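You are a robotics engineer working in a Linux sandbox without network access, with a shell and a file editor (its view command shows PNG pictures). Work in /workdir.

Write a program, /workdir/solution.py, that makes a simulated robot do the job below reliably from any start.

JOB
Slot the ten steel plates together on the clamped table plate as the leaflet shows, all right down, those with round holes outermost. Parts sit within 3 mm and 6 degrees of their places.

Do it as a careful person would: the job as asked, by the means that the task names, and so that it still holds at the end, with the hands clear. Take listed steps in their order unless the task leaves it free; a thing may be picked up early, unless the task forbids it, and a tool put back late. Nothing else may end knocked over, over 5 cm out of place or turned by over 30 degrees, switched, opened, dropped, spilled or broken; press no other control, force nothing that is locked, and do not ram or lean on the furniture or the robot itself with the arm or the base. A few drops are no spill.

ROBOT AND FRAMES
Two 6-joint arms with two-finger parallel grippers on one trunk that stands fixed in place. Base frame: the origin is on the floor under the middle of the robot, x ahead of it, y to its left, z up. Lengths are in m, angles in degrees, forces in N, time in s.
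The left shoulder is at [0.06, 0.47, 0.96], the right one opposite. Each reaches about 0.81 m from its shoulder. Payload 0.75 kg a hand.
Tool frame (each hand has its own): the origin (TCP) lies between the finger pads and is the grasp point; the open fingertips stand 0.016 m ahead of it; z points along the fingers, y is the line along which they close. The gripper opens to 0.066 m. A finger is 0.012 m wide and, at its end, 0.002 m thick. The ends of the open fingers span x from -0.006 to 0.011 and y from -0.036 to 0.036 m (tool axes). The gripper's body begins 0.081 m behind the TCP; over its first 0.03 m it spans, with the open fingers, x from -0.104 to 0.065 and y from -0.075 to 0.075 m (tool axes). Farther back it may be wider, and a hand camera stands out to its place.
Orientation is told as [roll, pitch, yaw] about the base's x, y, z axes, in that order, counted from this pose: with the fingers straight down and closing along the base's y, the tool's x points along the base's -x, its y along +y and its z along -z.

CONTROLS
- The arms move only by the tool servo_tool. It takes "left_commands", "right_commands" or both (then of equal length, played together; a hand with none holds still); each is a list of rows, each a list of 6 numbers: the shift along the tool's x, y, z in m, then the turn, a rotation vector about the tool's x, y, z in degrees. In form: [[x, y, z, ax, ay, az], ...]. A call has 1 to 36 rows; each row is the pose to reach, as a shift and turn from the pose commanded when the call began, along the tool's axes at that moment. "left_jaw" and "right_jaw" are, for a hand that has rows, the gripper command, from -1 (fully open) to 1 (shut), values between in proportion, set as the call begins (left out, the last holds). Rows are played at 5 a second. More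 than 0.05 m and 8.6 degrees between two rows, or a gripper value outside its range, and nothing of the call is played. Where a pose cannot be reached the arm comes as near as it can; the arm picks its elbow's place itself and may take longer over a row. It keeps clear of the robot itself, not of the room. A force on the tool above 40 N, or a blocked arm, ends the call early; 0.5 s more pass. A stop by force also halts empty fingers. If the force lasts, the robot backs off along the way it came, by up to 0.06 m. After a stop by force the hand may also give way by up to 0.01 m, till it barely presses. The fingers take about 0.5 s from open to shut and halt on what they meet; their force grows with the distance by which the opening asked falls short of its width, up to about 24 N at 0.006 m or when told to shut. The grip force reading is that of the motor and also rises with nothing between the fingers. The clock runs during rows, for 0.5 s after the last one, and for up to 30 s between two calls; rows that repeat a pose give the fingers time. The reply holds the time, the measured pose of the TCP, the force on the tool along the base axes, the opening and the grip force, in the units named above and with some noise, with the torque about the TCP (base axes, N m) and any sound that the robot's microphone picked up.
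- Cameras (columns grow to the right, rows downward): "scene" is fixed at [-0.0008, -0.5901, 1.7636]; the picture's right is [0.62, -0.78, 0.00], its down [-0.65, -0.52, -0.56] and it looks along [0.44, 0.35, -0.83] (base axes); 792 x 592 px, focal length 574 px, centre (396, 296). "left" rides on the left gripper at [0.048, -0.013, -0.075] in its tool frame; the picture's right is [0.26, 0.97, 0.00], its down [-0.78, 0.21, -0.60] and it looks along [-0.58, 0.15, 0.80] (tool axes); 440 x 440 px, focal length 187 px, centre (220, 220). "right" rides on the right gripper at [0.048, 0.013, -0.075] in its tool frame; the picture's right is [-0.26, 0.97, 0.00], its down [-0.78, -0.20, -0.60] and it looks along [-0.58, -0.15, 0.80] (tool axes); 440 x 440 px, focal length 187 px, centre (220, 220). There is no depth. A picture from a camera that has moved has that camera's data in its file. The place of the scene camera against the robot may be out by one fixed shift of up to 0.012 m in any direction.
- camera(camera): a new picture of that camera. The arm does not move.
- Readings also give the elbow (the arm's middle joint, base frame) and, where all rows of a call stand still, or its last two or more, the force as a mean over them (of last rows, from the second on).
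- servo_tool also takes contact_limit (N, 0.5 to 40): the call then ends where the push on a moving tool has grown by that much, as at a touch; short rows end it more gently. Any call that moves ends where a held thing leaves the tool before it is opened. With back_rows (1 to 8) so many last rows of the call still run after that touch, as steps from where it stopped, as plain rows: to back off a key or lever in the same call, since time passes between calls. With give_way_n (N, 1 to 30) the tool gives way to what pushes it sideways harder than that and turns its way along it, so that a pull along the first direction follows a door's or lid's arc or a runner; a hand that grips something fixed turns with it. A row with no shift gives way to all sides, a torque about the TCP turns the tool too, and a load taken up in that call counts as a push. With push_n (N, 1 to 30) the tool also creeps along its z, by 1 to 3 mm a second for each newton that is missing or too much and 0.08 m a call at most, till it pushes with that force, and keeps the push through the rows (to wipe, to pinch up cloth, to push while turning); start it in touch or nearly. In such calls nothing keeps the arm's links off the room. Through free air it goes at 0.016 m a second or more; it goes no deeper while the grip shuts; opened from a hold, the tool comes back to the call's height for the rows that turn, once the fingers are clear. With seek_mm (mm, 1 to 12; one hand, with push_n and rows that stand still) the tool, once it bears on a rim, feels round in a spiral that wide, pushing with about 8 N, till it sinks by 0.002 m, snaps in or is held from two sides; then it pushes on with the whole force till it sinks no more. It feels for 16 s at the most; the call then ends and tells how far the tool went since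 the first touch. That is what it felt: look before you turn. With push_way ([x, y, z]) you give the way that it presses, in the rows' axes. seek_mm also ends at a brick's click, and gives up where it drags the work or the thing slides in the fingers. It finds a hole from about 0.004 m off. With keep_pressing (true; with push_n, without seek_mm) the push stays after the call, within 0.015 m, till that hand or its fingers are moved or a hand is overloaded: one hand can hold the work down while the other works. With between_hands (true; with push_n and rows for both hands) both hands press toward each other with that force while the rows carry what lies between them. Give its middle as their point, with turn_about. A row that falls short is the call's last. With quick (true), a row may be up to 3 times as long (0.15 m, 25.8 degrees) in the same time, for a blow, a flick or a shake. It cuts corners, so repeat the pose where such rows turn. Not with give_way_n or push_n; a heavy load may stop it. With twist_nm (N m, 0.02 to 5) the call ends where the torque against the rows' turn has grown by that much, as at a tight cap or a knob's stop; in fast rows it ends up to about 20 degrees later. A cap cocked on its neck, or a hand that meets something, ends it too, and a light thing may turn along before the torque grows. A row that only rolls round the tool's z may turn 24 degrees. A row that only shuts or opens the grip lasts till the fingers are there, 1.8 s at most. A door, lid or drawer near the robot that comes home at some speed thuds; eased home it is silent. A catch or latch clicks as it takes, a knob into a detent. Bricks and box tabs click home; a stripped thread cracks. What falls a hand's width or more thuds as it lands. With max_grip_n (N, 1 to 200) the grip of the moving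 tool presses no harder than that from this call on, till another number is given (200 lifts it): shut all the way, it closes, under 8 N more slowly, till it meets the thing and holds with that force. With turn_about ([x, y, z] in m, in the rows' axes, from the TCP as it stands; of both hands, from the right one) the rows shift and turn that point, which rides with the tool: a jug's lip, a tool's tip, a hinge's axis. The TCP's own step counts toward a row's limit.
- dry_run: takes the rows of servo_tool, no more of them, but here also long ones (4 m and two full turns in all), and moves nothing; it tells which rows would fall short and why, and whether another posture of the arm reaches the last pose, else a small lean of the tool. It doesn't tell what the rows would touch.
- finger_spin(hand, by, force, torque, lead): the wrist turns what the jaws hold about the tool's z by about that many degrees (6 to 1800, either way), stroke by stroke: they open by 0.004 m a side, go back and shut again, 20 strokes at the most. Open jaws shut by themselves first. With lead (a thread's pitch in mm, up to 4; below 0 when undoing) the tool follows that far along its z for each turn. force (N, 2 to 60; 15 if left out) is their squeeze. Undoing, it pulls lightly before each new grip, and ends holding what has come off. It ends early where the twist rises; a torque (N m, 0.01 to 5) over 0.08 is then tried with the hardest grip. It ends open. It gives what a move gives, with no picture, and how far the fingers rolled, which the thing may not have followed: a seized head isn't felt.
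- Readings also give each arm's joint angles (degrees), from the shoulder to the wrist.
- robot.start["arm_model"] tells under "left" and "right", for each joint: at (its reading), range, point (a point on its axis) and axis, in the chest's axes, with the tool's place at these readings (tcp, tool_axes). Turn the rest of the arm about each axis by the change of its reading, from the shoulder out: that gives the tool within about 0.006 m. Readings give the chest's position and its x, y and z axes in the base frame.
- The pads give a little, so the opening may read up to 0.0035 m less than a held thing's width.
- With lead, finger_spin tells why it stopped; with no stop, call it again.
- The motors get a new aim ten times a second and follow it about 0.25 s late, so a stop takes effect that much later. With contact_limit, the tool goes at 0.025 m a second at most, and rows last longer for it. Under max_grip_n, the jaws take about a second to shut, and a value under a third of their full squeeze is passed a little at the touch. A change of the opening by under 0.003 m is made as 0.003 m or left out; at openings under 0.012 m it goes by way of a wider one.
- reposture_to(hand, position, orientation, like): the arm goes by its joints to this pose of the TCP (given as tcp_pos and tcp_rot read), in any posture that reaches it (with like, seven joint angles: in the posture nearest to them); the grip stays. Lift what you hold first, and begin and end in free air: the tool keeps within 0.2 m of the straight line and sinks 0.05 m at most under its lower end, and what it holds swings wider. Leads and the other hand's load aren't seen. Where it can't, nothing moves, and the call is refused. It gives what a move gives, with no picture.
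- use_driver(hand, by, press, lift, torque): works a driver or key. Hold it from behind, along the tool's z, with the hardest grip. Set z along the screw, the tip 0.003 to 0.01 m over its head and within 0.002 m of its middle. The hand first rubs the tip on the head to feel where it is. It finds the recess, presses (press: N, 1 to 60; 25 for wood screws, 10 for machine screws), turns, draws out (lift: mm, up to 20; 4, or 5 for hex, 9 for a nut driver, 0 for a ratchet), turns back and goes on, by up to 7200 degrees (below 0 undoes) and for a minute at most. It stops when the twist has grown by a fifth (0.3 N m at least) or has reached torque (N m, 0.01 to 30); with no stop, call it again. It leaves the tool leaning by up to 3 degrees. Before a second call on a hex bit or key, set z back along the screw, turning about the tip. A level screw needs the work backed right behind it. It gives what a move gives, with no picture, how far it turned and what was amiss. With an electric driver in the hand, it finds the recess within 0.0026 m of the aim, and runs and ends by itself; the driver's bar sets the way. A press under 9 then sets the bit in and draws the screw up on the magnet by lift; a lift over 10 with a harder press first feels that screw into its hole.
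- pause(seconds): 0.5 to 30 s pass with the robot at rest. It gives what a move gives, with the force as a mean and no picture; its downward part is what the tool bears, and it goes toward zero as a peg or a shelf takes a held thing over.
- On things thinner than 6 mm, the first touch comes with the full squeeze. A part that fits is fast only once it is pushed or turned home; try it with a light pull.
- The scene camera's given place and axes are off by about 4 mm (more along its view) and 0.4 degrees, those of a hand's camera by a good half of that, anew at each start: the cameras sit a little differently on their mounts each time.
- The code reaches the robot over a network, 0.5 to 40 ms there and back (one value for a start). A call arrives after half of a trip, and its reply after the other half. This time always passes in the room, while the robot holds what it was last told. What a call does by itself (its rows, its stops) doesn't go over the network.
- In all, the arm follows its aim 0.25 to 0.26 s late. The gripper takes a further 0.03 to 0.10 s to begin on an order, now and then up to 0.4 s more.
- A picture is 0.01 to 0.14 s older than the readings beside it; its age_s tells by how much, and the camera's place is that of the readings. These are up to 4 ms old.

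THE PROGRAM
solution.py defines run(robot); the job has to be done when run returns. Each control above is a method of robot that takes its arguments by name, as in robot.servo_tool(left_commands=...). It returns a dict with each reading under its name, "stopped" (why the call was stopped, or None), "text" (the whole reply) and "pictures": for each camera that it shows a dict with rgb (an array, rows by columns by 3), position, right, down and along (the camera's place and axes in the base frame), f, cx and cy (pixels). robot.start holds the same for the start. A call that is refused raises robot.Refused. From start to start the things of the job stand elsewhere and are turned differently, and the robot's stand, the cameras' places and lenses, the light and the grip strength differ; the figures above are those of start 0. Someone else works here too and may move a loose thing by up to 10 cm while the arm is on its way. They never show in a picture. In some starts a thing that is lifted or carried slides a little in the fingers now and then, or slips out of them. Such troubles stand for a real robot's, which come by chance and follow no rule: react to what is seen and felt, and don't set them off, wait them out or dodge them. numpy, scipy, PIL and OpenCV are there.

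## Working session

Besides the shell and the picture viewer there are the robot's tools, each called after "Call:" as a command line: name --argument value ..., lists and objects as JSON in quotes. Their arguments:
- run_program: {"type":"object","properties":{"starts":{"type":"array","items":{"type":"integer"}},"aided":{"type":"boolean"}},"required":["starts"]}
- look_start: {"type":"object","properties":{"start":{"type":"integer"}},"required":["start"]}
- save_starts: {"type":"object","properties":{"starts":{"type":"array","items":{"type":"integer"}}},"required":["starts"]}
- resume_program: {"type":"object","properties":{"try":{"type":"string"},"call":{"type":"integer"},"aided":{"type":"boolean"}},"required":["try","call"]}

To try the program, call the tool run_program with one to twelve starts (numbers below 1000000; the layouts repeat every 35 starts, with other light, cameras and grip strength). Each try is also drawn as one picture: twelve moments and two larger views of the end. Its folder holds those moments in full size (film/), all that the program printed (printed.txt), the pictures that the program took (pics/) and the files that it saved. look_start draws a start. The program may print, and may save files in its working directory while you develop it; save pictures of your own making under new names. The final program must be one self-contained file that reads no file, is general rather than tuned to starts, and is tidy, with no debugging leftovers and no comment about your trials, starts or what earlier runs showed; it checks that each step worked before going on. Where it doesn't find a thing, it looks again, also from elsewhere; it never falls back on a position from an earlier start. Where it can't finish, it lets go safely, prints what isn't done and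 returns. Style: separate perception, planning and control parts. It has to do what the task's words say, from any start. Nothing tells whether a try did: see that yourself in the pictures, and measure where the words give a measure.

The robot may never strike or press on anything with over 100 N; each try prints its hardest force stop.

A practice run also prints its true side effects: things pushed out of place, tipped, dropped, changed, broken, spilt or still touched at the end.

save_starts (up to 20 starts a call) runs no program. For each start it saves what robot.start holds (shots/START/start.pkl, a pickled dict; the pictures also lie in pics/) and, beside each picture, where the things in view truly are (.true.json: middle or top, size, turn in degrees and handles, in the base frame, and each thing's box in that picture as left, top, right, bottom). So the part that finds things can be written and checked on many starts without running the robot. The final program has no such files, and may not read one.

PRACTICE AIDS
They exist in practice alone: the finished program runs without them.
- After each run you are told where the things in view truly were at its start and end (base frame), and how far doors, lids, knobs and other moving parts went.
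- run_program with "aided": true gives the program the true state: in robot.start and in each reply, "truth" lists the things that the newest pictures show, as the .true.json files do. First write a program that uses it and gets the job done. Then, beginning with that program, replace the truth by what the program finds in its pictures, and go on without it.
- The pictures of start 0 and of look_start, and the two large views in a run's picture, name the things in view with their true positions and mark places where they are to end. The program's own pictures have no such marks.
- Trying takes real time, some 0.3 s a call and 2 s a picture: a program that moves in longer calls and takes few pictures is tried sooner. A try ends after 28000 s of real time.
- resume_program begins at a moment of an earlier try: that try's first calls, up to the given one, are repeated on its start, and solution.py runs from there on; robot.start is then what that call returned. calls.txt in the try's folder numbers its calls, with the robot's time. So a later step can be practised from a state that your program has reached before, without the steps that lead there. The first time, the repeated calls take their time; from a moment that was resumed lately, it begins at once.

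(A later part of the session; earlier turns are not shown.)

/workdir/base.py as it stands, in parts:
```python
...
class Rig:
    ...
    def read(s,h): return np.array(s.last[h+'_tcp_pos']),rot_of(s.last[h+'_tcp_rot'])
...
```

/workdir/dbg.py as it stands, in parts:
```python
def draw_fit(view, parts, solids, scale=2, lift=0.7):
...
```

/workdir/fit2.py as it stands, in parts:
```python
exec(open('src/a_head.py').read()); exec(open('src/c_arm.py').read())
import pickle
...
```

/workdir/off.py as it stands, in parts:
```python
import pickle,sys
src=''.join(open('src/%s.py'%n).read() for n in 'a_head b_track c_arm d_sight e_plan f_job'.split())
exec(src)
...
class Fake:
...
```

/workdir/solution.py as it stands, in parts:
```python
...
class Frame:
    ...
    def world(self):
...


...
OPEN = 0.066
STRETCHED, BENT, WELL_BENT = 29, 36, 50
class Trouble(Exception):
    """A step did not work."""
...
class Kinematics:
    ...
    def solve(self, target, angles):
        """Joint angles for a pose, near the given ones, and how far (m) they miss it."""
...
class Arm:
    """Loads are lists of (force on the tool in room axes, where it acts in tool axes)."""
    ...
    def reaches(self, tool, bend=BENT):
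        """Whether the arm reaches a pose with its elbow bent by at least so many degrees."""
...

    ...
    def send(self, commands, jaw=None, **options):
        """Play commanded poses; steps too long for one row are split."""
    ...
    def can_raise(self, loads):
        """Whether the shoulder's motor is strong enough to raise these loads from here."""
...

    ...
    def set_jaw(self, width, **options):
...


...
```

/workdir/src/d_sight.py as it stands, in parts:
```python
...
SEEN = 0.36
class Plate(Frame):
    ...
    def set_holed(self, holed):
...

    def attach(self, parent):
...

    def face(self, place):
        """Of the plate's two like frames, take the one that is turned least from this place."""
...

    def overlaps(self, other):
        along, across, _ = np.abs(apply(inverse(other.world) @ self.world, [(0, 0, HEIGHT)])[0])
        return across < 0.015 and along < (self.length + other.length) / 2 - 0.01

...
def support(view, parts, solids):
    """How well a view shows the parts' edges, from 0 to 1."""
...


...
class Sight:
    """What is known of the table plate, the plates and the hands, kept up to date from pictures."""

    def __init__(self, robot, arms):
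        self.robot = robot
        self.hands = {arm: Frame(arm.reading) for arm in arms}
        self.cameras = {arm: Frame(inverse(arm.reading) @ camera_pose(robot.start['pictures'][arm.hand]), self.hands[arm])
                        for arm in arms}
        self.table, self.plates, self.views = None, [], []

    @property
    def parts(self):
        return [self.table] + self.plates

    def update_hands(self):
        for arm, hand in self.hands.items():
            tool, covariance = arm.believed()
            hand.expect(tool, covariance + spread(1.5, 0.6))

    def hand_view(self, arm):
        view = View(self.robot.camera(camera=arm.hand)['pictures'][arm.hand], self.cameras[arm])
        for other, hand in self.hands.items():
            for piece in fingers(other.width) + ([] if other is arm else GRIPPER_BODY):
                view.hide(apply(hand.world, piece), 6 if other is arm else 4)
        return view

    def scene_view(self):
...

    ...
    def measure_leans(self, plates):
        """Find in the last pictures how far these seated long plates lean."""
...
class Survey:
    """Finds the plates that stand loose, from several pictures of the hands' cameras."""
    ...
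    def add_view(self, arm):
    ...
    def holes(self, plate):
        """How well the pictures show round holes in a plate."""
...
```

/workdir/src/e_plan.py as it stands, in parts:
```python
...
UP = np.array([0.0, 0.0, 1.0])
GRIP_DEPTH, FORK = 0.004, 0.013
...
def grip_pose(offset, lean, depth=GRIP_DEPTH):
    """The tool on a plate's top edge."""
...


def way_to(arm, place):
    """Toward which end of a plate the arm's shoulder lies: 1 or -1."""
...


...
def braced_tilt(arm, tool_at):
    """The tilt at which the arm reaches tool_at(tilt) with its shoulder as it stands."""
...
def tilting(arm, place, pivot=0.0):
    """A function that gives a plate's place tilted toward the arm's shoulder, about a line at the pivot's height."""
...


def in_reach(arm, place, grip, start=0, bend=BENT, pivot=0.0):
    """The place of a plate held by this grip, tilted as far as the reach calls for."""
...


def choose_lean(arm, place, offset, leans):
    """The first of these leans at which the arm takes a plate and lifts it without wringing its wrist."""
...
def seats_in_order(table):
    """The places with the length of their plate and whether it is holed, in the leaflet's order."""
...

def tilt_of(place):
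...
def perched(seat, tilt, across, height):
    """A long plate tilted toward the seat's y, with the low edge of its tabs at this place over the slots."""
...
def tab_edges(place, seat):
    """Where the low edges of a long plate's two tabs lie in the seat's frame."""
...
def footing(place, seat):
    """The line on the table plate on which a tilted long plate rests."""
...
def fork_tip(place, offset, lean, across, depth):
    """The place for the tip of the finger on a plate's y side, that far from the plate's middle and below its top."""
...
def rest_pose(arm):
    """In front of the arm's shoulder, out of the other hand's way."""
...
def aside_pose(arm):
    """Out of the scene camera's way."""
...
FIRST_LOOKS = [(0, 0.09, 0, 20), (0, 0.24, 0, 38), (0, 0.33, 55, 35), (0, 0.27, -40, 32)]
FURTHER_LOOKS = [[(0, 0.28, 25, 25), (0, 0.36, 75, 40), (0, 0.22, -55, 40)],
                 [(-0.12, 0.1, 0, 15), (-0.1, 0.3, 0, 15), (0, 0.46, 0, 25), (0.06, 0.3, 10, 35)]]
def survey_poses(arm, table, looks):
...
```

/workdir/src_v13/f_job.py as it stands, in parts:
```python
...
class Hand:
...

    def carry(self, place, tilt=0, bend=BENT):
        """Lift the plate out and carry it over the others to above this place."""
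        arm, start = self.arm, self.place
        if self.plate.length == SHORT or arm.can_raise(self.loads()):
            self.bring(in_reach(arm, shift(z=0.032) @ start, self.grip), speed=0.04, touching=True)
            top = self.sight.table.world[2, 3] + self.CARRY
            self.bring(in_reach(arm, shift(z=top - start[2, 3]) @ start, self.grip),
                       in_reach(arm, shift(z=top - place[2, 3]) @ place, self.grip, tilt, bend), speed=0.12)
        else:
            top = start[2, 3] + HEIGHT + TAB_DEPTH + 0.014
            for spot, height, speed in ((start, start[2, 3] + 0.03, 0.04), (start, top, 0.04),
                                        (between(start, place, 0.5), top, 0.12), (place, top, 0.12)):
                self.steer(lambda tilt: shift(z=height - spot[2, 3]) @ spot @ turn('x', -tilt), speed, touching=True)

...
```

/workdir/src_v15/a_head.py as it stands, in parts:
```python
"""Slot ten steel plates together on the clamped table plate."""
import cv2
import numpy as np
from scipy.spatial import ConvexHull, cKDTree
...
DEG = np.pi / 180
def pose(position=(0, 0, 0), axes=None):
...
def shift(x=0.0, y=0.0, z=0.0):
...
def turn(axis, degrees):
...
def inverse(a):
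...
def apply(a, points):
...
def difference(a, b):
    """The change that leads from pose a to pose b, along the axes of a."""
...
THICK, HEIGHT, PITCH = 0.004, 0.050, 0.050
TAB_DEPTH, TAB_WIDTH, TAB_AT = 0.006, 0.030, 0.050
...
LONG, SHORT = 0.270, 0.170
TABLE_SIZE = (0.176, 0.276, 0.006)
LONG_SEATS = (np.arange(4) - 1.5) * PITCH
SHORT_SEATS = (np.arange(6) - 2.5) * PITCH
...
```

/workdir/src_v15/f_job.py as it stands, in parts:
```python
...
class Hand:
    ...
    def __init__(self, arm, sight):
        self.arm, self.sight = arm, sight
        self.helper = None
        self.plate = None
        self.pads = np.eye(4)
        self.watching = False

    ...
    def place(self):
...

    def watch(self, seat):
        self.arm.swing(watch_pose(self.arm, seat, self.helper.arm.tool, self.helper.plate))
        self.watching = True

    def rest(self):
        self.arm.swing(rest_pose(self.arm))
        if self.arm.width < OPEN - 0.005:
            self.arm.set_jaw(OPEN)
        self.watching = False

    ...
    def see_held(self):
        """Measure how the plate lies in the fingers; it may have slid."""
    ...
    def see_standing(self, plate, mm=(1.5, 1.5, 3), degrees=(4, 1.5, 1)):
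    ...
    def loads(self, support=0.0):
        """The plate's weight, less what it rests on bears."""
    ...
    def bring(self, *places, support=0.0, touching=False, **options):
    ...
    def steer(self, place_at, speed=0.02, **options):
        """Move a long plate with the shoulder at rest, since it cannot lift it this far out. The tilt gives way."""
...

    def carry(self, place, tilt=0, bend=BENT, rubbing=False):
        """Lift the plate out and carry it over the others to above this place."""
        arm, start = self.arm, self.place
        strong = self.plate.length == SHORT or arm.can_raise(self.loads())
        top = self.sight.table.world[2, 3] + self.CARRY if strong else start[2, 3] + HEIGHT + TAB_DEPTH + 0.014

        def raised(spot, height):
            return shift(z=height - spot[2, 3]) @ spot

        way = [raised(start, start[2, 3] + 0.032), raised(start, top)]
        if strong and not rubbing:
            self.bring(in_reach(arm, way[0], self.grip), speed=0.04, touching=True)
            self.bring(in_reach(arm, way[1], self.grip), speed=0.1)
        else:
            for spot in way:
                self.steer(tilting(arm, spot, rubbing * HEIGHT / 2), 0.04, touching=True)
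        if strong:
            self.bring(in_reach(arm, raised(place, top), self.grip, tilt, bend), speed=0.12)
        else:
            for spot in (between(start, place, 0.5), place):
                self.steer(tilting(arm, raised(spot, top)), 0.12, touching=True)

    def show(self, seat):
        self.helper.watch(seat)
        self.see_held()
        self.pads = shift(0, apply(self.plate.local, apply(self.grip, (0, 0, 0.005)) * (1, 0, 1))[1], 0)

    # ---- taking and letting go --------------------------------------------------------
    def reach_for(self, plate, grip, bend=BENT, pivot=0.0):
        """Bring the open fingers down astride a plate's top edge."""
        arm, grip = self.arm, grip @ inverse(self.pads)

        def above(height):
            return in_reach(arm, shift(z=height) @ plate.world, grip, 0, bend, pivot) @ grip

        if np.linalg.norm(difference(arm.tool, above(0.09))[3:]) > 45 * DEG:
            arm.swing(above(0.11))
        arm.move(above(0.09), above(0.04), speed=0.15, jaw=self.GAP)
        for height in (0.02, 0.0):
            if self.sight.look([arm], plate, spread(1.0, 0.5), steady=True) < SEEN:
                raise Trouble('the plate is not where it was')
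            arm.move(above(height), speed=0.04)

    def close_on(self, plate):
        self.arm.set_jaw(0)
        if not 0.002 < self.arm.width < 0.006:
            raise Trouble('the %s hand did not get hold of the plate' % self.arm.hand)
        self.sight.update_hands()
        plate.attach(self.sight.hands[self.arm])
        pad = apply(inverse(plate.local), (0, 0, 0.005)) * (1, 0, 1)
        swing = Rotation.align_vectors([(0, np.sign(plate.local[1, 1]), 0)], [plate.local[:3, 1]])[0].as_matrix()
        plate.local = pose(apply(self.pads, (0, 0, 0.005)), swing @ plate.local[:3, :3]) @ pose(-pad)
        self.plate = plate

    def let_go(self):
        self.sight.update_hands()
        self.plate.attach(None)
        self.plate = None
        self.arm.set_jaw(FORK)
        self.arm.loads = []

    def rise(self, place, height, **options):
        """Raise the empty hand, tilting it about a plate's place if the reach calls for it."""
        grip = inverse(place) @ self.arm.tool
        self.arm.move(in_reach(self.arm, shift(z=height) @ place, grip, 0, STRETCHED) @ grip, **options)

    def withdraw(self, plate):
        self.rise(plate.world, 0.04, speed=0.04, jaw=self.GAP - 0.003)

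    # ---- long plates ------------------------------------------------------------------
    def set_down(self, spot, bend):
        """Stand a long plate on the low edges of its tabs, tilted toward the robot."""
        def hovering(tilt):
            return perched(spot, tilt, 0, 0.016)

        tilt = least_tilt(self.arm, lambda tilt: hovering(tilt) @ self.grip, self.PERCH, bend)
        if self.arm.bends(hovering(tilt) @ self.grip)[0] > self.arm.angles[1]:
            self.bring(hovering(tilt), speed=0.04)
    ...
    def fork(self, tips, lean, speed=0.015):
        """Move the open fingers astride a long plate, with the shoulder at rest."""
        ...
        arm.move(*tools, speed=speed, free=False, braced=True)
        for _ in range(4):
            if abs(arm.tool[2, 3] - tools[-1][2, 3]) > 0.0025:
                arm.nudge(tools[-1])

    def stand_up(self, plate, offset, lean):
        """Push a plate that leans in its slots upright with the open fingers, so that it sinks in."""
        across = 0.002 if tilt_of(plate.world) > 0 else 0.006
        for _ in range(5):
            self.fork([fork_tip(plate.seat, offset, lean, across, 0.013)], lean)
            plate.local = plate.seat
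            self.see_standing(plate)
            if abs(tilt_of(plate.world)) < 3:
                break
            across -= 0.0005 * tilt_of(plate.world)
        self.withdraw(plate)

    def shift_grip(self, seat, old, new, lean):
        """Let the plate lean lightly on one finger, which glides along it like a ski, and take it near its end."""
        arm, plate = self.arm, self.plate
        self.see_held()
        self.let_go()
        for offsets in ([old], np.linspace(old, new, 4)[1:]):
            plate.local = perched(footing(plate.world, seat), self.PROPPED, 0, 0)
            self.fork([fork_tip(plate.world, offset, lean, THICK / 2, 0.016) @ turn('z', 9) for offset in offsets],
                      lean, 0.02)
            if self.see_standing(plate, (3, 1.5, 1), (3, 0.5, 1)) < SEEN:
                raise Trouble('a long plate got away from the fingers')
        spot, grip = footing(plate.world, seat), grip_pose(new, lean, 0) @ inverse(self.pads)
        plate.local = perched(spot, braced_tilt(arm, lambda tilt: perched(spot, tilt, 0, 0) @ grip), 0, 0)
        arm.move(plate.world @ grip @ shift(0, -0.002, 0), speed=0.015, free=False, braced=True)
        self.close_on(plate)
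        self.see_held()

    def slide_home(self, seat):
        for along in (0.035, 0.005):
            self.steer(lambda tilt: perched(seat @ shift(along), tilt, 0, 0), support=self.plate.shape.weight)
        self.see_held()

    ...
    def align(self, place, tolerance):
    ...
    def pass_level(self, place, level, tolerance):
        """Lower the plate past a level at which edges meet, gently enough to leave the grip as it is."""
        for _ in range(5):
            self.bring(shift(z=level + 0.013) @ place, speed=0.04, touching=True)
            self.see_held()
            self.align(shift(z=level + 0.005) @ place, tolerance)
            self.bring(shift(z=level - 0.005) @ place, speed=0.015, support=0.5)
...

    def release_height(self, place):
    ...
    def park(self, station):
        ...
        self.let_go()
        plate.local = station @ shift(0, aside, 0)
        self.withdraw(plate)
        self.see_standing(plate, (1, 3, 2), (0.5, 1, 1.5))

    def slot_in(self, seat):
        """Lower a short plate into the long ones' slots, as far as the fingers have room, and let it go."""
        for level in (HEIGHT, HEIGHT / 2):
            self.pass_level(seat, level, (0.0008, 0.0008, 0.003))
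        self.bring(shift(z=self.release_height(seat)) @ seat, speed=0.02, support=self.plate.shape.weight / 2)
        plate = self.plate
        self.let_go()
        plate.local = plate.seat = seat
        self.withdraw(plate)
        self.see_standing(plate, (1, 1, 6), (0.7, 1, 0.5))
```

```bash
cd /workdir; sed -i 's/(0, 0.22, -55, 40)\]/(-0.03, 0.3, -55, 30)]/' src/e_plan.py; python3 - <<'E'
s=open('src/f_job.py').read()
s=s.replace('''        self.plate = None
        self.pads = np.eye(4)
''','''        self.plate, self.origin = None, None
        self.pads = np.eye(4)
''')
s=s.replace('''    def watch(self, seat):''','''    @property
    def holding(self):
        return bool(self.plate) and 0.002 < self.arm.width < 0.006

    def watch(self, seat):''')
s=s.replace('''        self.arm.swing(rest_pose(self.arm))
        if self.arm.width < OPEN - 0.005:
''','''        if np.linalg.norm(difference(self.arm.tool, rest_pose(self.arm))[:3]) > 0.04:
            self.arm.swing(rest_pose(self.arm))
        if self.arm.width < OPEN - 0.005:
''')
a=s.index('    def close_on(self'); b=s.index('    def let_go(self')
s=s[:a]+'''    def close_on(self, plate):
        self.arm.set_jaw(0)
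        if not 0.002 < self.arm.width < 0.006:
            self.arm.set_jaw(self.GAP)
            raise Trouble('the %s hand did not get hold of the plate' % self.arm.hand)
        self.sight.update_hands()
        plate.attach(self.sight.hands[self.arm])
        pad = apply(inverse(plate.local), (0, 0, 0.005)) * (1, 0, 1)
        swing = Rotation.align_vectors([(0, np.sign(plate.local[1, 1]), 0)], [plate.local[:3, 1]])[0].as_matrix()
        plate.local = pose(apply(self.pads, (0, 0, 0.005)), swing @ plate.local[:3, :3]) @ pose(-pad)
        self.plate = plate

    def take(self, plate, grip):
        self.reach_for(plate, grip)
        self.origin = plate.world
        self.close_on(plate)

'''+s[b:]
s=s.replace('''    def reach_for(self, plate, grip, bend=BENT, pivot=0.0):
        """Bring the open fingers down astride a plate's top edge."""
        arm, grip = self.arm, grip @ inverse(self.pads)
''','''    def reach_for(self, plate, grip):
        """Bring the open fingers down astride a plate's top edge."""
        arm, grip = self.arm, grip @ inverse(self.pads)
        bend, pivot = (WELL_BENT, HEIGHT / 2) if plate.parked else (BENT, 0)
''')
s=s.replace('''            arm.move(above(height), speed=0.04)

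''','''            arm.move(above(height), speed=0.04)
        self.trim_height(above(0))

    def trim_height(self, tool):
        for _ in range(5):
            if abs(self.arm.tool[2, 3] - tool[2, 3]) > 0.003:
                self.arm.nudge(tool)

''')
s=s.replace('''        for _ in range(4):
            if abs(arm.tool[2, 3] - tools[-1][2, 3]) > 0.0025:
                arm.nudge(tools[-1])
''','''        self.trim_height(tools[-1])
''')
s=s.replace('''    def carry(self, place, tilt=0, bend=BENT, rubbing=False):''','''    def carry(self, place, tilt=0, bend=BENT):''')
s=s.replace('''        arm, start = self.arm, self.place
        strong =''','''        arm, start = self.arm, self.place
        rubbing = self.plate.length == SHORT and not arm.can_raise(self.loads(-3))
        strong =''')
s=s.replace('''        way = [raised(start, start[2, 3] + 0.032), raised(start, top)]
''','''        way = [raised(start, min(start[2, 3] + 0.032, top)), raised(start, top)]
''')
s=s.replace('''    def show(self, seat):
        self.helper.watch(seat)
''','''    def show(self, seat):
        if not self.helper.watching:
            self.helper.watch(seat)
''')
s=s.replace('''    # ---- long plates ---''','''    def put_back(self):
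        """Stand the plate where it was taken from, or, failing that, on whatever is under it."""
        plate = self.plate
        try:
            self.helper.rest()
            self.carry(self.origin)
            self.see_held()
            self.align(in_reach(self.arm, shift(z=0.02) @ self.origin, self.grip), 0.0015)
            self.bring(in_reach(self.arm, self.origin, self.grip), speed=0.02, support=plate.shape.weight)
        except Trouble:
            down = shift(z=min(self.sight.table.world[2, 3] - self.place[2, 3], 0))
            with suppress(Trouble):
                self.arm.send([down @ self.arm.command], contact_limit=8)
        self.let_go()
        self.withdraw(plate)

    # ---- long plates ---''')
a=s.index('    def stand_up(self'); b=s.index('    def slide_home(self')
s=s[:a]+'''    def stand_up(self, plate, offset, lean):
        """Push a plate that leans in its slots upright with the open fingers, so that it sinks in."""
        across = 0.002 if tilt_of(plate.world) > 0 else 0.006
        for _ in range(5):
            self.fork([fork_tip(plate.seat, offset, lean, across, 0.015)], lean)
            plate.local = plate.seat
            self.see_standing(plate)
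            if abs(tilt_of(plate.world)) < 3:
                break
            across -= 0.0005 * tilt_of(plate.world)

    def shift_grip(self, plate, seat, old, new, lean):
        """Let the plate lean lightly on one finger, which glides along it like a ski, and take it near its end."""
        arm = self.arm
        if self.plate:
            self.see_held()
            self.let_go()
        for offsets in ([old], np.linspace(old, new, 5)[1:3], np.linspace(old, new, 5)[3:]):
            plate.local = perched(footing(plate.world, seat), self.PROPPED, 0, 0)
            self.fork([fork_tip(plate.world, offset, lean, THICK / 2 + 0.001, 0.023) @ turn('z', 9 * np.sign(lean))
                       for offset in offsets], lean, 0.02)
            if self.see_standing(plate, (3, 1.5, 1), (4, 0.5, 1)) < SEEN:
                raise Trouble('a long plate got away from the fingers')
        spot, grip = footing(plate.world, seat), grip_pose(new, lean, 0.006) @ inverse(self.pads)
        plate.local = perched(spot, braced_tilt(arm, lambda tilt: perched(spot, tilt, 0, 0) @ grip), 0, 0)
        tool = plate.world @ shift(0, -0.002) @ grip
        arm.move(tool, speed=0.015, free=False, braced=True)
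        self.trim_height(tool)
        self.close_on(plate)
        self.see_held()

'''+s[b:]
s=s.replace('''        for along in (0.035, 0.005):
''','''        for along in tab_edges(self.place, seat)[:, 0].mean() * np.array([0.5, 0.07]):
''')
s=s.replace('''            self.bring(shift(z=level + 0.013) @ place, speed=0.04, touching=True)
            self.see_held()
''','''            above = shift(z=level + 0.013) @ place
            if self.place[2, 3] < above[2, 3] and not self.arm.can_raise(self.loads(-3)):
                self.steer(tilting(self.arm, above, HEIGHT / 2), 0.04, touching=True)
            else:
                self.bring(above, speed=0.04, touching=True)
            self.see_held()
''')
s=s.replace('''        plate.local = station @ shift(0, aside, 0)
''','''        plate.local, plate.parked = station @ shift(0, aside, 0), True
''')
a=s.index('    def slot_in(self')
s=s[:a]+'''    def slot_in(self, seat):
        """Lower a short plate into the long ones' slots, as far as the fingers have room."""
        for level in (HEIGHT, HEIGHT / 2):
            self.pass_level(seat, level, (0.0008, 0.0008, 0.003))
        self.bring(shift(z=self.release_height(seat)) @ seat, speed=0.02, support=self.plate.shape.weight / 2)

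    def push_down(self, plate, offset, lean):
        """Take a short plate that sticks in its slots by the very edge and push it home."""
        self.take(plate, grip_pose(offset, lean, -0.004))
        self.bring(plate.seat, speed=0.02, support=plate.shape.weight + 8)
        self.let_go()
'''
open('src/f_job.py','w').write(s)
s=open('src/a_head.py').read()
s=s.replace('import cv2\n','from contextlib import suppress\n\nimport cv2\n')
open('src/a_head.py','w').write(s)
s=open('src/d_sight.py').read()
s=s.replace('''    def overlaps(self, other):''','''    @property
    def down(self):
        """Whether both ends of the plate are right down in its seat."""
        corners = [(x, 0, 0) for x in (-self.length / 2, self.length / 2)]
        return (np.abs(apply(inverse(self.seat) @ self.world, corners) - corners) < (0.003, 0.003, 0.0025)).all()

    def overlaps(self, other):''')
open('src/d_sight.py','w').write(s)
E
cat > src/g_main.py <<'E'


# ======================================================================================
# The job, step by step
# ======================================================================================
class Job:
    SHORT_GRIP, SHORT_LEANS = 0.046, (42, 37, 32, 26)
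    MID_GRIP, FAR_GRIP, END_GRIP, LONG_LEANS = 0.02, 0.03, 0.105, (32, 26, 38)
    MOST_TILT = 22

    def __init__(self, robot):
        arms = [Arm(robot, 'left'), Arm(robot, 'right')]
        self.sight = Sight(robot, arms)
        self.hands = left, right = [Hand(arm, self.sight) for arm in arms]
        left.helper, right.helper = right, left
        self.done = []

    def do(self):
        self.find_table()
        self.find_plates()
        for seat, length, holed in seats_in_order(self.sight.table.world):
            self.fill(seat, length, holed)
        self.check()

    # ---- finding things ---------------------------------------------------------------
    def find_table(self):
        sight = self.sight
        for hand in self.hands:
            hand.arm.swing(aside_pose(hand.arm))
        sight.find_table(sight.scene_view())
        self.rest()
        sight.update_hands()
        if not (sight.table or sight.find_table(sight.scene_view())
                or any(sight.find_table(sight.hand_view(hand.arm), 3) for hand in self.hands)):
            raise Trouble('the table plate is not found')

    def find_plates(self):
        sight = self.sight
        sight.plates = [plate for plate in sight.plates if plate in self.done or plate.parked]
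        survey = Survey(sight)
        for looks in [FIRST_LOOKS] + FURTHER_LOOKS:
            for hand in self.hands:
                for tool in survey_poses(hand.arm, sight.table.world, looks):
                    hand.arm.swing(tool)
                    survey.add_view(hand.arm)
                hand.rest()
            if survey.complete():
                return
        if len(sight.plates) < len(LONG_SEATS) + len(SHORT_SEATS):
            raise Trouble('only %d plates are found standing' % len(sight.plates))

    def nearest_hand(self, place):
        return min(self.hands, key=lambda hand: np.linalg.norm(hand.arm.kinematics.shoulder - place[:3, 3]))

    # ---- trying again -----------------------------------------------------------------
    def rest(self):
        for hand in self.hands:
            hand.rest()

    @staticmethod
    def persist(hand, step, *arguments):
        """Do a step with a held plate, again if it fails with the plate still in the hand."""
        for tries_left in (2, 1, 0):
            try:
                return step(*arguments)
            except Trouble as trouble:
                if not (tries_left and hand.holding):
                    raise
                print('Once more, since', trouble)

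    def clear_hands(self):
        """Let go of everything, where it can stand, and draw both hands back."""
        for hand in sorted(self.hands, key=lambda hand: not hand.watching):
            with suppress(Trouble):
                if hand.holding:
                    hand.put_back()
                elif hand.plate:
                    hand.let_go()
            with suppress(Trouble):
                hand.retreat()

    def fill(self, seat, length, holed):
        for tries_left in (2, 1, 0):
            loose = [plate for plate in self.sight.plates
                     if plate not in self.done and (plate.length, plate.holed) == (length, holed)]
            plate = max(loose, key=lambda plate: (plate.parked, np.linalg.norm(plate.world[:2, 3])))
            plate.face(seat)
            try:
                return self.place_long(plate, seat) if length == LONG else self.place_short(plate, seat)
            except Trouble as trouble:
                if not tries_left:
                    raise
                print('Looking again, since', trouble)
                self.clear_hands()
                if plate in self.done:
                    return
                self.find_plates()

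    # ---- long plates ------------------------------------------------------------------
    def place_long(self, plate, seat):
        """Stand the plate tilted on the table plate, draw its tabs into their slots and push it upright."""
        hand = self.nearest_hand(plate.world)
        way = way_to(hand.arm, seat)
        lean = choose_lean(hand.arm, plate.world, way * self.MID_GRIP, self.LONG_LEANS)
        far = not hand.arm.reaches(perched(seat, self.MOST_TILT, 0, 0.016) @ grip_pose(way * self.MID_GRIP, lean))
        offset = way * (self.FAR_GRIP if far else self.MID_GRIP)
        spot = seat @ shift(far * way * (TABLE_SIZE[1] / 2 - TAB_AT - TAB_WIDTH / 2 - 0.003))
        hand.take(plate, grip_pose(offset, lean))
        self.persist(hand, hand.carry, spot, hand.PERCH)
        self.persist(hand, hand.show, seat)
        self.persist(hand, hand.set_down, spot, STRETCHED if far else BENT)
        if far:
            hand.shift_grip(plate, seat, offset, way * self.END_GRIP, lean)
            offset = way * self.END_GRIP
            self.persist(hand, hand.slide_home, seat)
        plate.seat = seat
        for tries_left in (2, 1, 0):
            self.persist(hand, hand.drag_in, seat)
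            hand.let_go()
            hand.stand_up(plate, offset, lean)
            if plate.down:
                break
            if not tries_left:
                raise Trouble('a long plate does not sink into its slots')
            hand.close_on(plate)
            hand.see_held()
        self.done.append(plate)
        hand.withdraw(plate)
        self.straighten(hand, way * self.END_GRIP, lean)
        hand.leave(seat)

    def straighten(self, hand, offset, lean):
        """Set upright any long plate that leans in its slots, where it would bar the short ones."""
        for _ in range(5):
            self.sight.look(hand.eyes)
            self.sight.measure_leans(self.done)
            plate = max(self.done, key=lambda plate: abs(tilt_of(plate.world)))
            if abs(tilt_of(plate.world)) < 3.5:
                return
            hand.reach_for(plate, grip_pose(offset, lean, -0.002))
            hand.arm.set_jaw(FORK)
            hand.stand_up(plate, offset, lean)
            hand.withdraw(plate)

    # ---- short plates -----------------------------------------------------------------
    def short_grip(self, hand, place):
        offset = way_to(hand.arm, place) * self.SHORT_GRIP
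        return offset, choose_lean(hand.arm, place, offset, self.SHORT_LEANS)

    def place_short(self, plate, seat):
        """Slot the plate in. If its seat is on the other hand's side, it is left halfway for that hand."""
        hand, fetcher = self.nearest_hand(seat), self.nearest_hand(plate.world)
        if fetcher is not hand and not plate.parked:
            station = self.sight.table.world @ shift(z=HEIGHT / 2)
            hand.rest()
            fetcher.take(plate, grip_pose(*self.short_grip(fetcher, plate.world)))
            self.persist(fetcher, fetcher.carry, station, 0, WELL_BENT)
            self.persist(fetcher, fetcher.show, station)
            self.persist(fetcher, fetcher.park, station)
            fetcher.leave(station)
        hand.helper.rest()
        hand.take(plate, grip_pose(*self.short_grip(hand, plate.world)))
        plate.parked = False
        self.persist(hand, hand.carry, seat)
        self.persist(hand, hand.show, seat)
        self.persist(hand, hand.slot_in, seat)
        hand.let_go()
        plate.seat = seat
        self.done.append(plate)
        self.settle(hand, plate)
        hand.leave(seat)

    def settle(self, hand, plate):
        """See that a short plate has dropped right down, and push it if it has not."""
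        for tries_left in (2, 1, 0):
            plate.local = plate.seat
            hand.withdraw(plate)
            hand.see_standing(plate, (1, 1, 6), (0.7, 1, 0.5))
            if plate.down:
                plate.local = plate.seat
                return
            if tries_left:
                hand.push_down(plate, *self.short_grip(hand, plate.seat))

    # ---- the end ----------------------------------------------------------------------
    def check(self):
        """Look the finished grid over from both sides."""
        self.rest()

    def report(self):
        missing = len(LONG_SEATS) + len(SHORT_SEATS) - len(self.done)
        proud = sum(not plate.down for plate in self.done)
        if missing or proud:
            print('Not done: %d plates are not slotted in, and %d are not right down.' % (missing, proud))
        else:
            print('All ten plates are slotted in and right down.')


def run(robot):
    job = Job(robot)
    try:
        job.do()
    except Trouble as trouble:
        print('Giving up, since', trouble)
        job.clear_hands()
    job.report()
E
python3 - <<'E'
s=open('/workdir/src/f_job.py').read()
s=s.replace('''    def put_back(self):''','''    def leave(self, place):
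        self.helper.rest()
        self.rise(place, 0.05)

    def retreat(self):
        """Draw the empty hand up out of whatever it is in, and back."""
        tool = self.arm.tool
        height = self.sight.table.world[2, 3] + 0.14 - tool[2, 3] if self.sight.table else 0
        if height > 0:
            self.rise(pose(tool[:3, 3] - UP * HEIGHT, self.upright), height, speed=0.04)
        self.rest()

    def put_back(self):''')
s=s.replace("self.rise(pose(tool[:3, 3] - UP * HEIGHT, self.upright), height, speed=0.04)","""heading = np.arctan2(tool[1, 1], tool[0, 1]) / DEG + 90
            self.rise(pose(tool[:3, 3]) @ turn('z', heading), height, speed=0.04)""")
open('/workdir/src/f_job.py','w').write(s)
E
cat > dbg_run.py <<'E'

import pickle,time
np.set_printoptions(suppress=True,linewidth=200,precision=2)
LOG=open('log.txt','w')
def say(*a):
    import builtins; builtins.print(*a,file=LOG,flush=True)
def print(*a):
    import builtins; say('PRINT',*a); builtins.print(*a)
def fmt(d): return np.round(d*np.r_[[1000]*3,[1/DEG]*3],1)
def wdiff(a,b): return np.r_[b[:3,3]-a[:3,3],Rotation.from_matrix(b[:3,:3]@a[:3,:3].T).as_rotvec()]
COUNT=[0]; SEAT=[]; DATA=[]; REC=[]
_look=Sight.look
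def look(s,arms,plate=None,covariance=None,**kw):
    t0=time.time(); r=_look(s,arms,plate,covariance,**kw); n=COUNT[0]; COUNT[0]+=1
    txt='#%d c%d '%(n,len(REC[0].calls))+('DROPPED VIEW ' if len(s.views)<len(arms) else '')
    for v in s.views:
        h=v.frame.parent; a=[a for a in arms if s.hands[a] is h][0]
        txt+=' %s surprise %s sup %.2f'%(a.hand[0],fmt(wdiff(h.expected,h.local)),support(v,[p for p in s.parts if p is not plate],s.parts))
        cv2.imwrite('f%03d_%s.jpg'%(n,a.hand),draw_fit(v,s.parts,s.parts)[...,::-1],[1,92])
    if plate and s.views:
        txt+='\n      plate moved %s sup %s'%(fmt(difference(plate.expected,plate.local)),np.array([support(v,[plate],s.parts) for v in s.views]))
        if SEAT: txt+=' off %s'%fmt(difference(SEAT[0],plate.world))+(' tabs %s'%(tab_edges(plate.world,SEAT[0])[:,1:]*1000).round(1).tolist() if plate.length==LONG else '')
    say(txt); return r
Sight.look=look
_move=Arm.move
def move(a,*T,**kw):
    _move(a,*T,**kw); say('   go',a.hand[0],fmt(wdiff(T[-1],a.tool)),'q',np.degrees(a.angles).round(0),'F',a.reply[a.hand+'_wrist_force'],'w',a.width)
Arm.move=move
_track=Arm.track
def track(a,path,loads,braced=False,**kw):
    q0=a.angles; way=_track(a,path,loads,braced,**kw); q=a.angles
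    DATA.append(dict(hand=a.hand,q0=q0,q=q,goal=path[-1],cmd=a.kinematics.solve(a.command,q)[0],way=way,loads=loads,path=path,braced=braced,bias=a.lag_bias.copy(),F=a.reply[a.hand+'_wrist_force']))
    return way
Arm.track=track
def traced(cls,name):
    f=getattr(cls,name)
    def g(*a,**k):
        if name in('place_long','place_short'): SEAT[:]=[a[2]]; say('=== plate',a[1].world[:3,3],'to',a[2][:3,3],'call',len(REC[0].calls))
        else: say('>',name,'c%d'%len(REC[0].calls))
        if name in('park','slot_in'): SEAT[:]=[a[1]]
        return f(*a,**k)
    setattr(cls,name,g)
for n in 'reach_for close_on carry let_go withdraw set_down drag_in shift_grip slide_home creep stand_up slot_in park pass_level align push_down put_back retreat'.split(): traced(Hand,n)
for n in 'place_long place_short straighten find_plates check'.split(): traced(Job,n)
_complete=Survey.complete
def complete(v):
    r=_complete(v); say('SURVEY',r,'table',fmt(difference(pose((0.58,0.005,0.754)),v.sight.table.world)))
    for p in v.found:
        h=p.holed; W=pose((0.58,0.005,0.754))@inverse(v.sight.table.world)@p.world
        say('   ',p.length,h,(W[:3,3]*1000).round(1),'yaw %.1f holes %.2f'%(np.arctan2(W[1,0],W[0,0])/DEG,v.holes(p)),np.array([support(w,[p],v.sight.parts) for w in v.views])); p.set_holed(h)
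    return r
Survey.complete=complete
_leans=Sight.measure_leans
def leans(s,plates): _leans(s,plates); say('   LEANS',np.array([tilt_of(p.world) for p in plates]))
Sight.measure_leans=leans
_nudge=Arm.nudge
def nudge(a,T):
    _nudge(a,T); say('     nudge',fmt(wdiff(T,a.tool)),'F',a.reply[a.hand+'_wrist_force'])
Arm.nudge=nudge
class Recorder:
    def __init__(s,robot): s.robot=robot; s.start=robot.start; s.Refused=robot.Refused; s.calls=[]
    def __getattr__(s,name):
        f=getattr(s.robot,name)
        def g(**kw):
            r=f(**kw); keep={k:v for k,v in r.items() if k not in('pictures','text','truth')}
            if name=='camera': keep['pictures']={k:dict(p,rgb=cv2.imencode('.png',np.ascontiguousarray(p['rgb']))[1]) for k,p in r['pictures'].items()}
            s.calls.append((name,kw,keep))
            if r.get('stopped'): say('   STOPPED call',len(s.calls),r['text'][:400])
            return r
        return g
_run=run
def run(robot):
    robot=Recorder(robot); REC.append(robot); t0=time.time()
    try: _run(robot)
    except Exception as e:
        import traceback; say(traceback.format_exc()); print(repr(e))
    say('real time %.0f'%(time.time()-t0))
    pickle.dump((robot.start,robot.calls),open('replay.pkl','wb')); pickle.dump(DATA,open('data.pkl','wb'))
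E
cat > mk.sh <<'E'
#!/bin/bash
if [ "$1" = final ]; then cat src/[a-g]_*.py > solution.py; else cat src/[a-g]_*.py dbg.py dbg_run.py "$@" > solution.py; fi
python3 -m py_compile solution.py && python3 -m pyflakes solution.py 2>/dev/null | head
E
sed -i "s/'a_head b_track c_arm d_sight e_plan f_job'/'a_head b_track c_arm d_sight e_plan f_job g_main'/" off.py
./mk.sh; cat > t12.py <<'E'
exec(open('off.py').read())
r=Fake(2); J=Job(r); L,R=[h.arm for h in J.hands]
table=pose((0.58,0.005,0.754))
for seat,length,holed in seats_in_order(table):
    if length==LONG: print(way_to(L,seat),[L.reaches(perched(seat,t,0,0.016)@grip_pose(0.02,32)) for t in (14,18,22,26,30)])
    else: h=J.nearest_hand(seat); print(h.arm.hand,J.short_grip(h,seat))
print([choose_lean(L,pose((x,0.31,0.748))@turn('z',90),0.02,J.LONG_LEANS) for x in (0.502,0.554,0.606,0.658)])
print([J.short_grip(J.hands[1],pose((0.58,-0.185-0.046*k,0.748))) for k in range(6)], J.short_grip(J.hands[0],table@shift(z=0.025)))
E
python3 t12.py
```

```text
1.0 [np.False_, np.True_, np.True_, np.True_, np.True_]
1.0 [np.True_, np.True_, np.True_, np.True_, np.True_]
1.0 [np.False_, np.False_, np.False_, np.False_, np.False_]
1.0 [np.True_, np.True_, np.True_, np.True_, np.True_]
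right (np.float64(-0.046), np.float64(-42.0))
left (np.float64(-0.046), np.float64(-42.0))
left (np.float64(-0.046), np.float64(-42.0))
right (np.float64(-0.046), np.float64(-42.0))
right (np.float64(-0.046), np.float64(-42.0))
left (np.float64(-0.046), np.float64(-42.0))
[np.float64(32.0), np.float64(32.0), np.float64(32.0), np.float64(32.0)]
[(np.float64(-0.046), np.float64(-42.0)), (np.float64(-0.046), np.float64(-37.0)), (np.float64(-0.046), np.float64(-37.0)), (np.float64(-0.046), np.float64(-32.0)), (np.float64(-0.046), np.float64(-26.0)), (np.float64(-0.046), np.float64(-26.0))] (np.float64(-0.046), np.float64(-42.0))
```

```bash
cd /workdir; sed -i 's/MOST_TILT = 22/MOST_TILT = 24/' src/g_main.py; ./mk.sh
```

```text
(no output)
```

Call:
run_program --starts '[4,9,10,11,25,19]' --aided true

```text
start 4: the program ran to its end; ended at 574 s after 239 calls; force stops 0; side effects: none; picture: runs/022_start4/film.png
truly, at the start (base frame, m): long holed plate middle [0.606, 0.31, 0.77], turned -90.0 degrees; long plain rib middle [0.502, 0.31, 0.77], turned -90.0 degrees; long plain rib middle [0.658, 0.31, 0.77], turned -90.0 degrees; long holed plate middle [0.554, 0.31, 0.77], turned -90.0 degrees; short holed plate middle [0.58, -0.277, 0.773], turned 0.0 degrees; short plain rib middle [0.58, -0.185, 0.773], turned 0.0 degrees; short plain rib middle [0.58, -0.231, 0.773], turned 0.0 degrees; short plain rib middle [0.58, -0.323, 0.773], turned 0.0 degrees; short plain rib middle [0.58, -0.415, 0.773], turned 0.0 degrees; short holed plate middle [0.58, -0.369, 0.773], turned 0.0 degrees
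truly, at the end (base frame, m): long holed plate middle [0.635, 0.006, 0.756], turned -90.0 degrees; long plain rib middle [0.555, 0.006, 0.776], turned -90.0 degrees; long plain rib middle [0.602, 0.006, 0.776], turned -90.0 degrees; long holed plate middle [0.554, 0.31, 0.77], turned -90.0 degrees; short holed plate middle [0.58, -0.277, 0.773], turned 0.0 degrees; short plain rib middle [0.58, -0.185, 0.773], turned 0.0 degrees; short plain rib middle [0.58, -0.231, 0.773], turned 0.0 degrees; short plain rib middle [0.58, -0.323, 0.773], turned 0.0 degrees; short plain rib middle [0.58, -0.415, 0.773], turned 0.0 degrees; short holed plate middle [0.58, -0.369, 0.773], turned 0.0 degrees
Looking again, since the left hand did not get hold of the plate
ValueError('max() iterable argument is empty')

start 9: the program ran to its end; ended at 1215 s after 594 calls; force stops 0; side effects: none; picture: runs/022_start9/film.png
truly, at the start (base frame, m): long holed plate middle [0.606, 0.31, 0.77], turned -90.0 degrees; long plain rib middle [0.502, 0.31, 0.77], turned -90.0 degrees; long plain rib middle [0.658, 0.31, 0.77], turned -90.0 degrees; long holed plate middle [0.554, 0.31, 0.77], turned -90.0 degrees; short holed plate middle [0.58, -0.277, 0.773], turned 0.0 degrees; short plain rib middle [0.58, -0.185, 0.773], turned 0.0 degrees; short plain rib middle [0.58, -0.231, 0.773], turned 0.0 degrees; short plain rib middle [0.58, -0.323, 0.773], turned 0.0 degrees; short plain rib middle [0.58, -0.415, 0.773], turned 0.0 degrees; short holed plate middle [0.58, -0.369, 0.773], turned 0.0 degrees; green tray middle [0.6, -0.625, 0.757], turned -90.0 degrees
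truly, at the end (base frame, m): long holed plate middle [0.655, 0.005, 0.776], turned -90.0 degrees; long plain rib middle [0.555, 0.005, 0.776], turned -90.0 degrees; long plain rib middle [0.605, 0.005, 0.776], turned -90.0 degrees; long holed plate middle [0.505, 0.005, 0.776], turned -90.0 degrees; short holed plate middle [0.58, -0.277, 0.773], turned 0.0 degrees; short plain rib middle [0.58, -0.02, 0.779], turned 0.0 degrees; short plain rib middle [0.58, 0.03, 0.779], turned 0.0 degrees; short plain rib middle [0.58, 0.08, 0.779], turned 0.0 degrees; short plain rib middle [0.58, -0.07, 0.779], turned 0.0 degrees; short holed plate middle [0.584, -0.347, 0.762], turned 0.0 degrees; green tray middle [0.6, -0.625, 0.757], turned -90.0 degrees
Once more, since the plate is not seen in the right hand
Once more, since the plate is not seen in the right hand
Looking again, since the plate is not seen in the right hand
Looking again, since the plate is not where it was
Giving up, since the plate is not where it was
Not done: 2 plates are not slotted in, and 0 are not right down.

start 10: the program ran to its end; ended at 839 s after 347 calls; force stops 0; side effects: none; picture: runs/022_start10/film.png
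truly, at the start (base frame, m): long holed plate middle [0.606, 0.31, 0.77], turned -90.0 degrees; long plain rib middle [0.502, 0.31, 0.77], turned -90.0 degrees; long plain rib middle [0.658, 0.31, 0.77], turned -90.0 degrees; long holed plate middle [0.554, 0.31, 0.77], turned -90.0 degrees; short holed plate middle [0.58, -0.277, 0.773], turned 0.0 degrees; short plain rib middle [0.58, -0.185, 0.773], turned 0.0 degrees; short plain rib middle [0.58, -0.231, 0.773], turned 0.0 degrees; short plain rib middle [0.58, -0.323, 0.773], turned 0.0 degrees; short plain rib middle [0.58, -0.415, 0.773], turned 0.0 degrees; short holed plate middle [0.58, -0.369, 0.773], turned 0.0 degrees; green tray middle [0.6, -0.625, 0.757], turned -90.0 degrees
truly, at the end (base frame, m): long holed plate middle [0.597, 0.325, 0.762], turned -90.0 degrees; long plain rib middle [0.555, 0.005, 0.776], turned -90.0 degrees; long plain rib middle [0.605, 0.005, 0.776], turned -90.0 degrees; long holed plate middle [0.554, 0.31, 0.77], turned -90.0 degrees; short holed plate middle [0.58, -0.277, 0.773], turned 0.0 degrees; short plain rib middle [0.58, -0.185, 0.773], turned 0.0 degrees; short plain rib middle [0.58, -0.231, 0.773], turned 0.0 degrees; short plain rib middle [0.58, -0.323, 0.773], turned 0.0 degrees; short plain rib middle [0.58, -0.415, 0.773], turned 0.0 degrees; short holed plate middle [0.58, -0.369, 0.773], turned 0.0 degrees
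Once more, since the plate is not seen in the left hand
Once more, since the plate is not seen in the left hand
Looking again, since the plate is not seen in the left hand
Once more, since the plate is not seen in the left hand
Once more, since the plate is not seen in the left hand
Looking again, since the plate is not seen in the left hand
Giving up, since only 9 plates are found standing
Not done: 8 plates are not slotted in, and 0 are not right down.

start 11: the program ran to its end; ended at 639 s after 225 calls; force stops 0; side effects: none; picture: runs/022_start11/film.png
truly, at the start (base frame, m): long holed plate middle [0.606, 0.31, 0.77], turned -90.0 degrees; long plain rib middle [0.502, 0.31, 0.77], turned -90.0 degrees; long plain rib middle [0.658, 0.31, 0.77], turned -90.0 degrees; long holed plate middle [0.554, 0.31, 0.77], turned -90.0 degrees; short holed plate middle [0.58, -0.277, 0.773], turned 0.0 degrees; short plain rib middle [0.58, -0.185, 0.773], turned 0.0 degrees; short plain rib middle [0.58, -0.231, 0.773], turned 0.0 degrees; short plain rib middle [0.58, -0.323, 0.773], turned 0.0 degrees; short plain rib middle [0.58, -0.415, 0.773], turned 0.0 degrees; short holed plate middle [0.58, -0.369, 0.773], turned 0.0 degrees
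truly, at the end (base frame, m): long holed plate middle [0.645, 0.082, 0.759], turned -94.0 degrees; long plain rib middle [0.555, 0.005, 0.776], turned -90.0 degrees; long plain rib middle [0.602, 0.005, 0.776], turned -90.0 degrees; long holed plate middle [0.554, 0.31, 0.77], turned -90.0 degrees; short holed plate middle [0.58, -0.277, 0.773], turned 0.0 degrees; short plain rib middle [0.58, -0.185, 0.773], turned 0.0 degrees; short plain rib middle [0.58, -0.231, 0.773], turned 0.0 degrees; short plain rib middle [0.58, -0.323, 0.773], turned 0.0 degrees; short plain rib middle [0.58, -0.415, 0.773], turned 0.0 degrees; short holed plate middle [0.58, -0.369, 0.773], turned 0.0 degrees; red tray middle [0.48, 0.67, 0.752], turned -90.0 degrees
Looking again, since the plate is not seen in the left hand
Giving up, since only 9 plates are found standing
Not done: 8 plates are not slotted in, and 0 are not right down.

start 25: the program ran to its end; ended at 1257 s after 669 calls; force stops 0; side effects: none; picture: runs/022_start25/film.png
truly, at the start (base frame, m): long holed plate middle [0.606, 0.31, 0.77], turned -90.0 degrees; long plain rib middle [0.502, 0.31, 0.77], turned -90.0 degrees; long plain rib middle [0.658, 0.31, 0.77], turned -90.0 degrees; long holed plate middle [0.554, 0.31, 0.77], turned -90.0 degrees; short holed plate middle [0.58, -0.277, 0.773], turned 0.0 degrees; short plain rib middle [0.58, -0.185, 0.773], turned 0.0 degrees; short plain rib middle [0.58, -0.231, 0.773], turned 0.0 degrees; short plain rib middle [0.58, -0.323, 0.773], turned 0.0 degrees; short plain rib middle [0.58, -0.415, 0.773], turned 0.0 degrees; short holed plate middle [0.58, -0.369, 0.773], turned 0.0 degrees; green tray middle [0.6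, -0.625, 0.757], turned -90.0 degrees
truly, at the end (base frame, m): long holed plate middle [0.655, 0.005, 0.776], turned -90.0 degrees; long plain rib middle [0.555, 0.005, 0.776], turned -90.0 degrees; long plain rib middle [0.605, 0.005, 0.776], turned -90.0 degrees; long holed plate middle [0.505, 0.005, 0.776], turned -90.0 degrees; short holed plate middle [0.58, -0.277, 0.773], turned 0.0 degrees; short plain rib middle [0.58, -0.02, 0.779], turned 0.0 degrees; short plain rib middle [0.58, 0.03, 0.779], turned 0.0 degrees; short plain rib middle [0.58, 0.08, 0.779], turned 0.0 degrees; short plain rib middle [0.58, -0.07, 0.779], turned 0.0 degrees; short holed plate middle [0.583, -0.347, 0.762], turned 0.0 degrees
Looking again, since the left arm was stopped: stopped in row 7 (left hand): the held thing left the tool; the commanded pose is now the measured one
Looking again, since the right arm was stopped: stopped in row 7 (right hand): the held thing left the tool; the commanded pose is now the measured one
Once more, since the plate is not seen in the right hand
Once more, since the plate is not seen in the right hand
Looking again, since the plate is not seen in the right hand
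Looking again, since the plate is not where it was
Giving up, since a place is out of the right arm's reach
Not done: 2 plates are not slotted in, and 0 are not right down.

start 19: the program did not end by itself; ended at 330 s after 78 calls; force stops 1, the hardest at 40 N; side effects: none; picture: runs/022_start19/film.png
truly, at the start (base frame, m): long holed plate middle [0.606, 0.31, 0.77], turned -90.0 degrees; long plain rib middle [0.502, 0.31, 0.77], turned -90.0 degrees; long plain rib middle [0.658, 0.31, 0.77], turned -90.0 degrees; long holed plate middle [0.554, 0.31, 0.77], turned -90.0 degrees; short holed plate middle [0.58, -0.277, 0.773], turned 0.0 degrees; short plain rib middle [0.58, -0.185, 0.773], turned 0.0 degrees; short plain rib middle [0.58, -0.231, 0.773], turned 0.0 degrees; short plain rib middle [0.58, -0.323, 0.773], turned 0.0 degrees; short plain rib middle [0.58, -0.415, 0.773], turned 0.0 degrees; short holed plate middle [0.58, -0.369, 0.773], turned 0.0 degrees
truly, at the end (base frame, m): long holed plate middle [0.604, 0.31, 0.77], turned -90.0 degrees; long plain rib middle [0.502, 0.31, 0.77], turned -90.0 degrees; long plain rib middle [0.637, 0.253, 0.758], turned -91.0 degrees; long holed plate middle [0.554, 0.31, 0.77], turned -90.0 degrees; short holed plate middle [0.58, -0.277, 0.773], turned 0.0 degrees; short plain rib middle [0.58, -0.185, 0.773], turned 0.0 degrees; short plain rib middle [0.58, -0.231, 0.773], turned 0.0 degrees; short plain rib middle [0.58, -0.323, 0.773], turned 0.0 degrees; short plain rib middle [0.58, -0.415, 0.773], turned 0.0 degrees; short holed plate middle [0.58, -0.369, 0.773], turned 0.0 degrees; table top leaflet middle [0.807, 0.076, 0.873], turned -93.0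 degrees; red tray middle [0.48, 0.67, 0.752], turned -90.0 degrees
Once more, since the left arm was stopped: stopped in row 6 (left hand): the force on the tool passed its limit at 40 N (the readings are from after the stop); the commanded pose is now the measured one
Once more, since the left arm does not reach that far
Looking again, since the left arm does not reach that far
```

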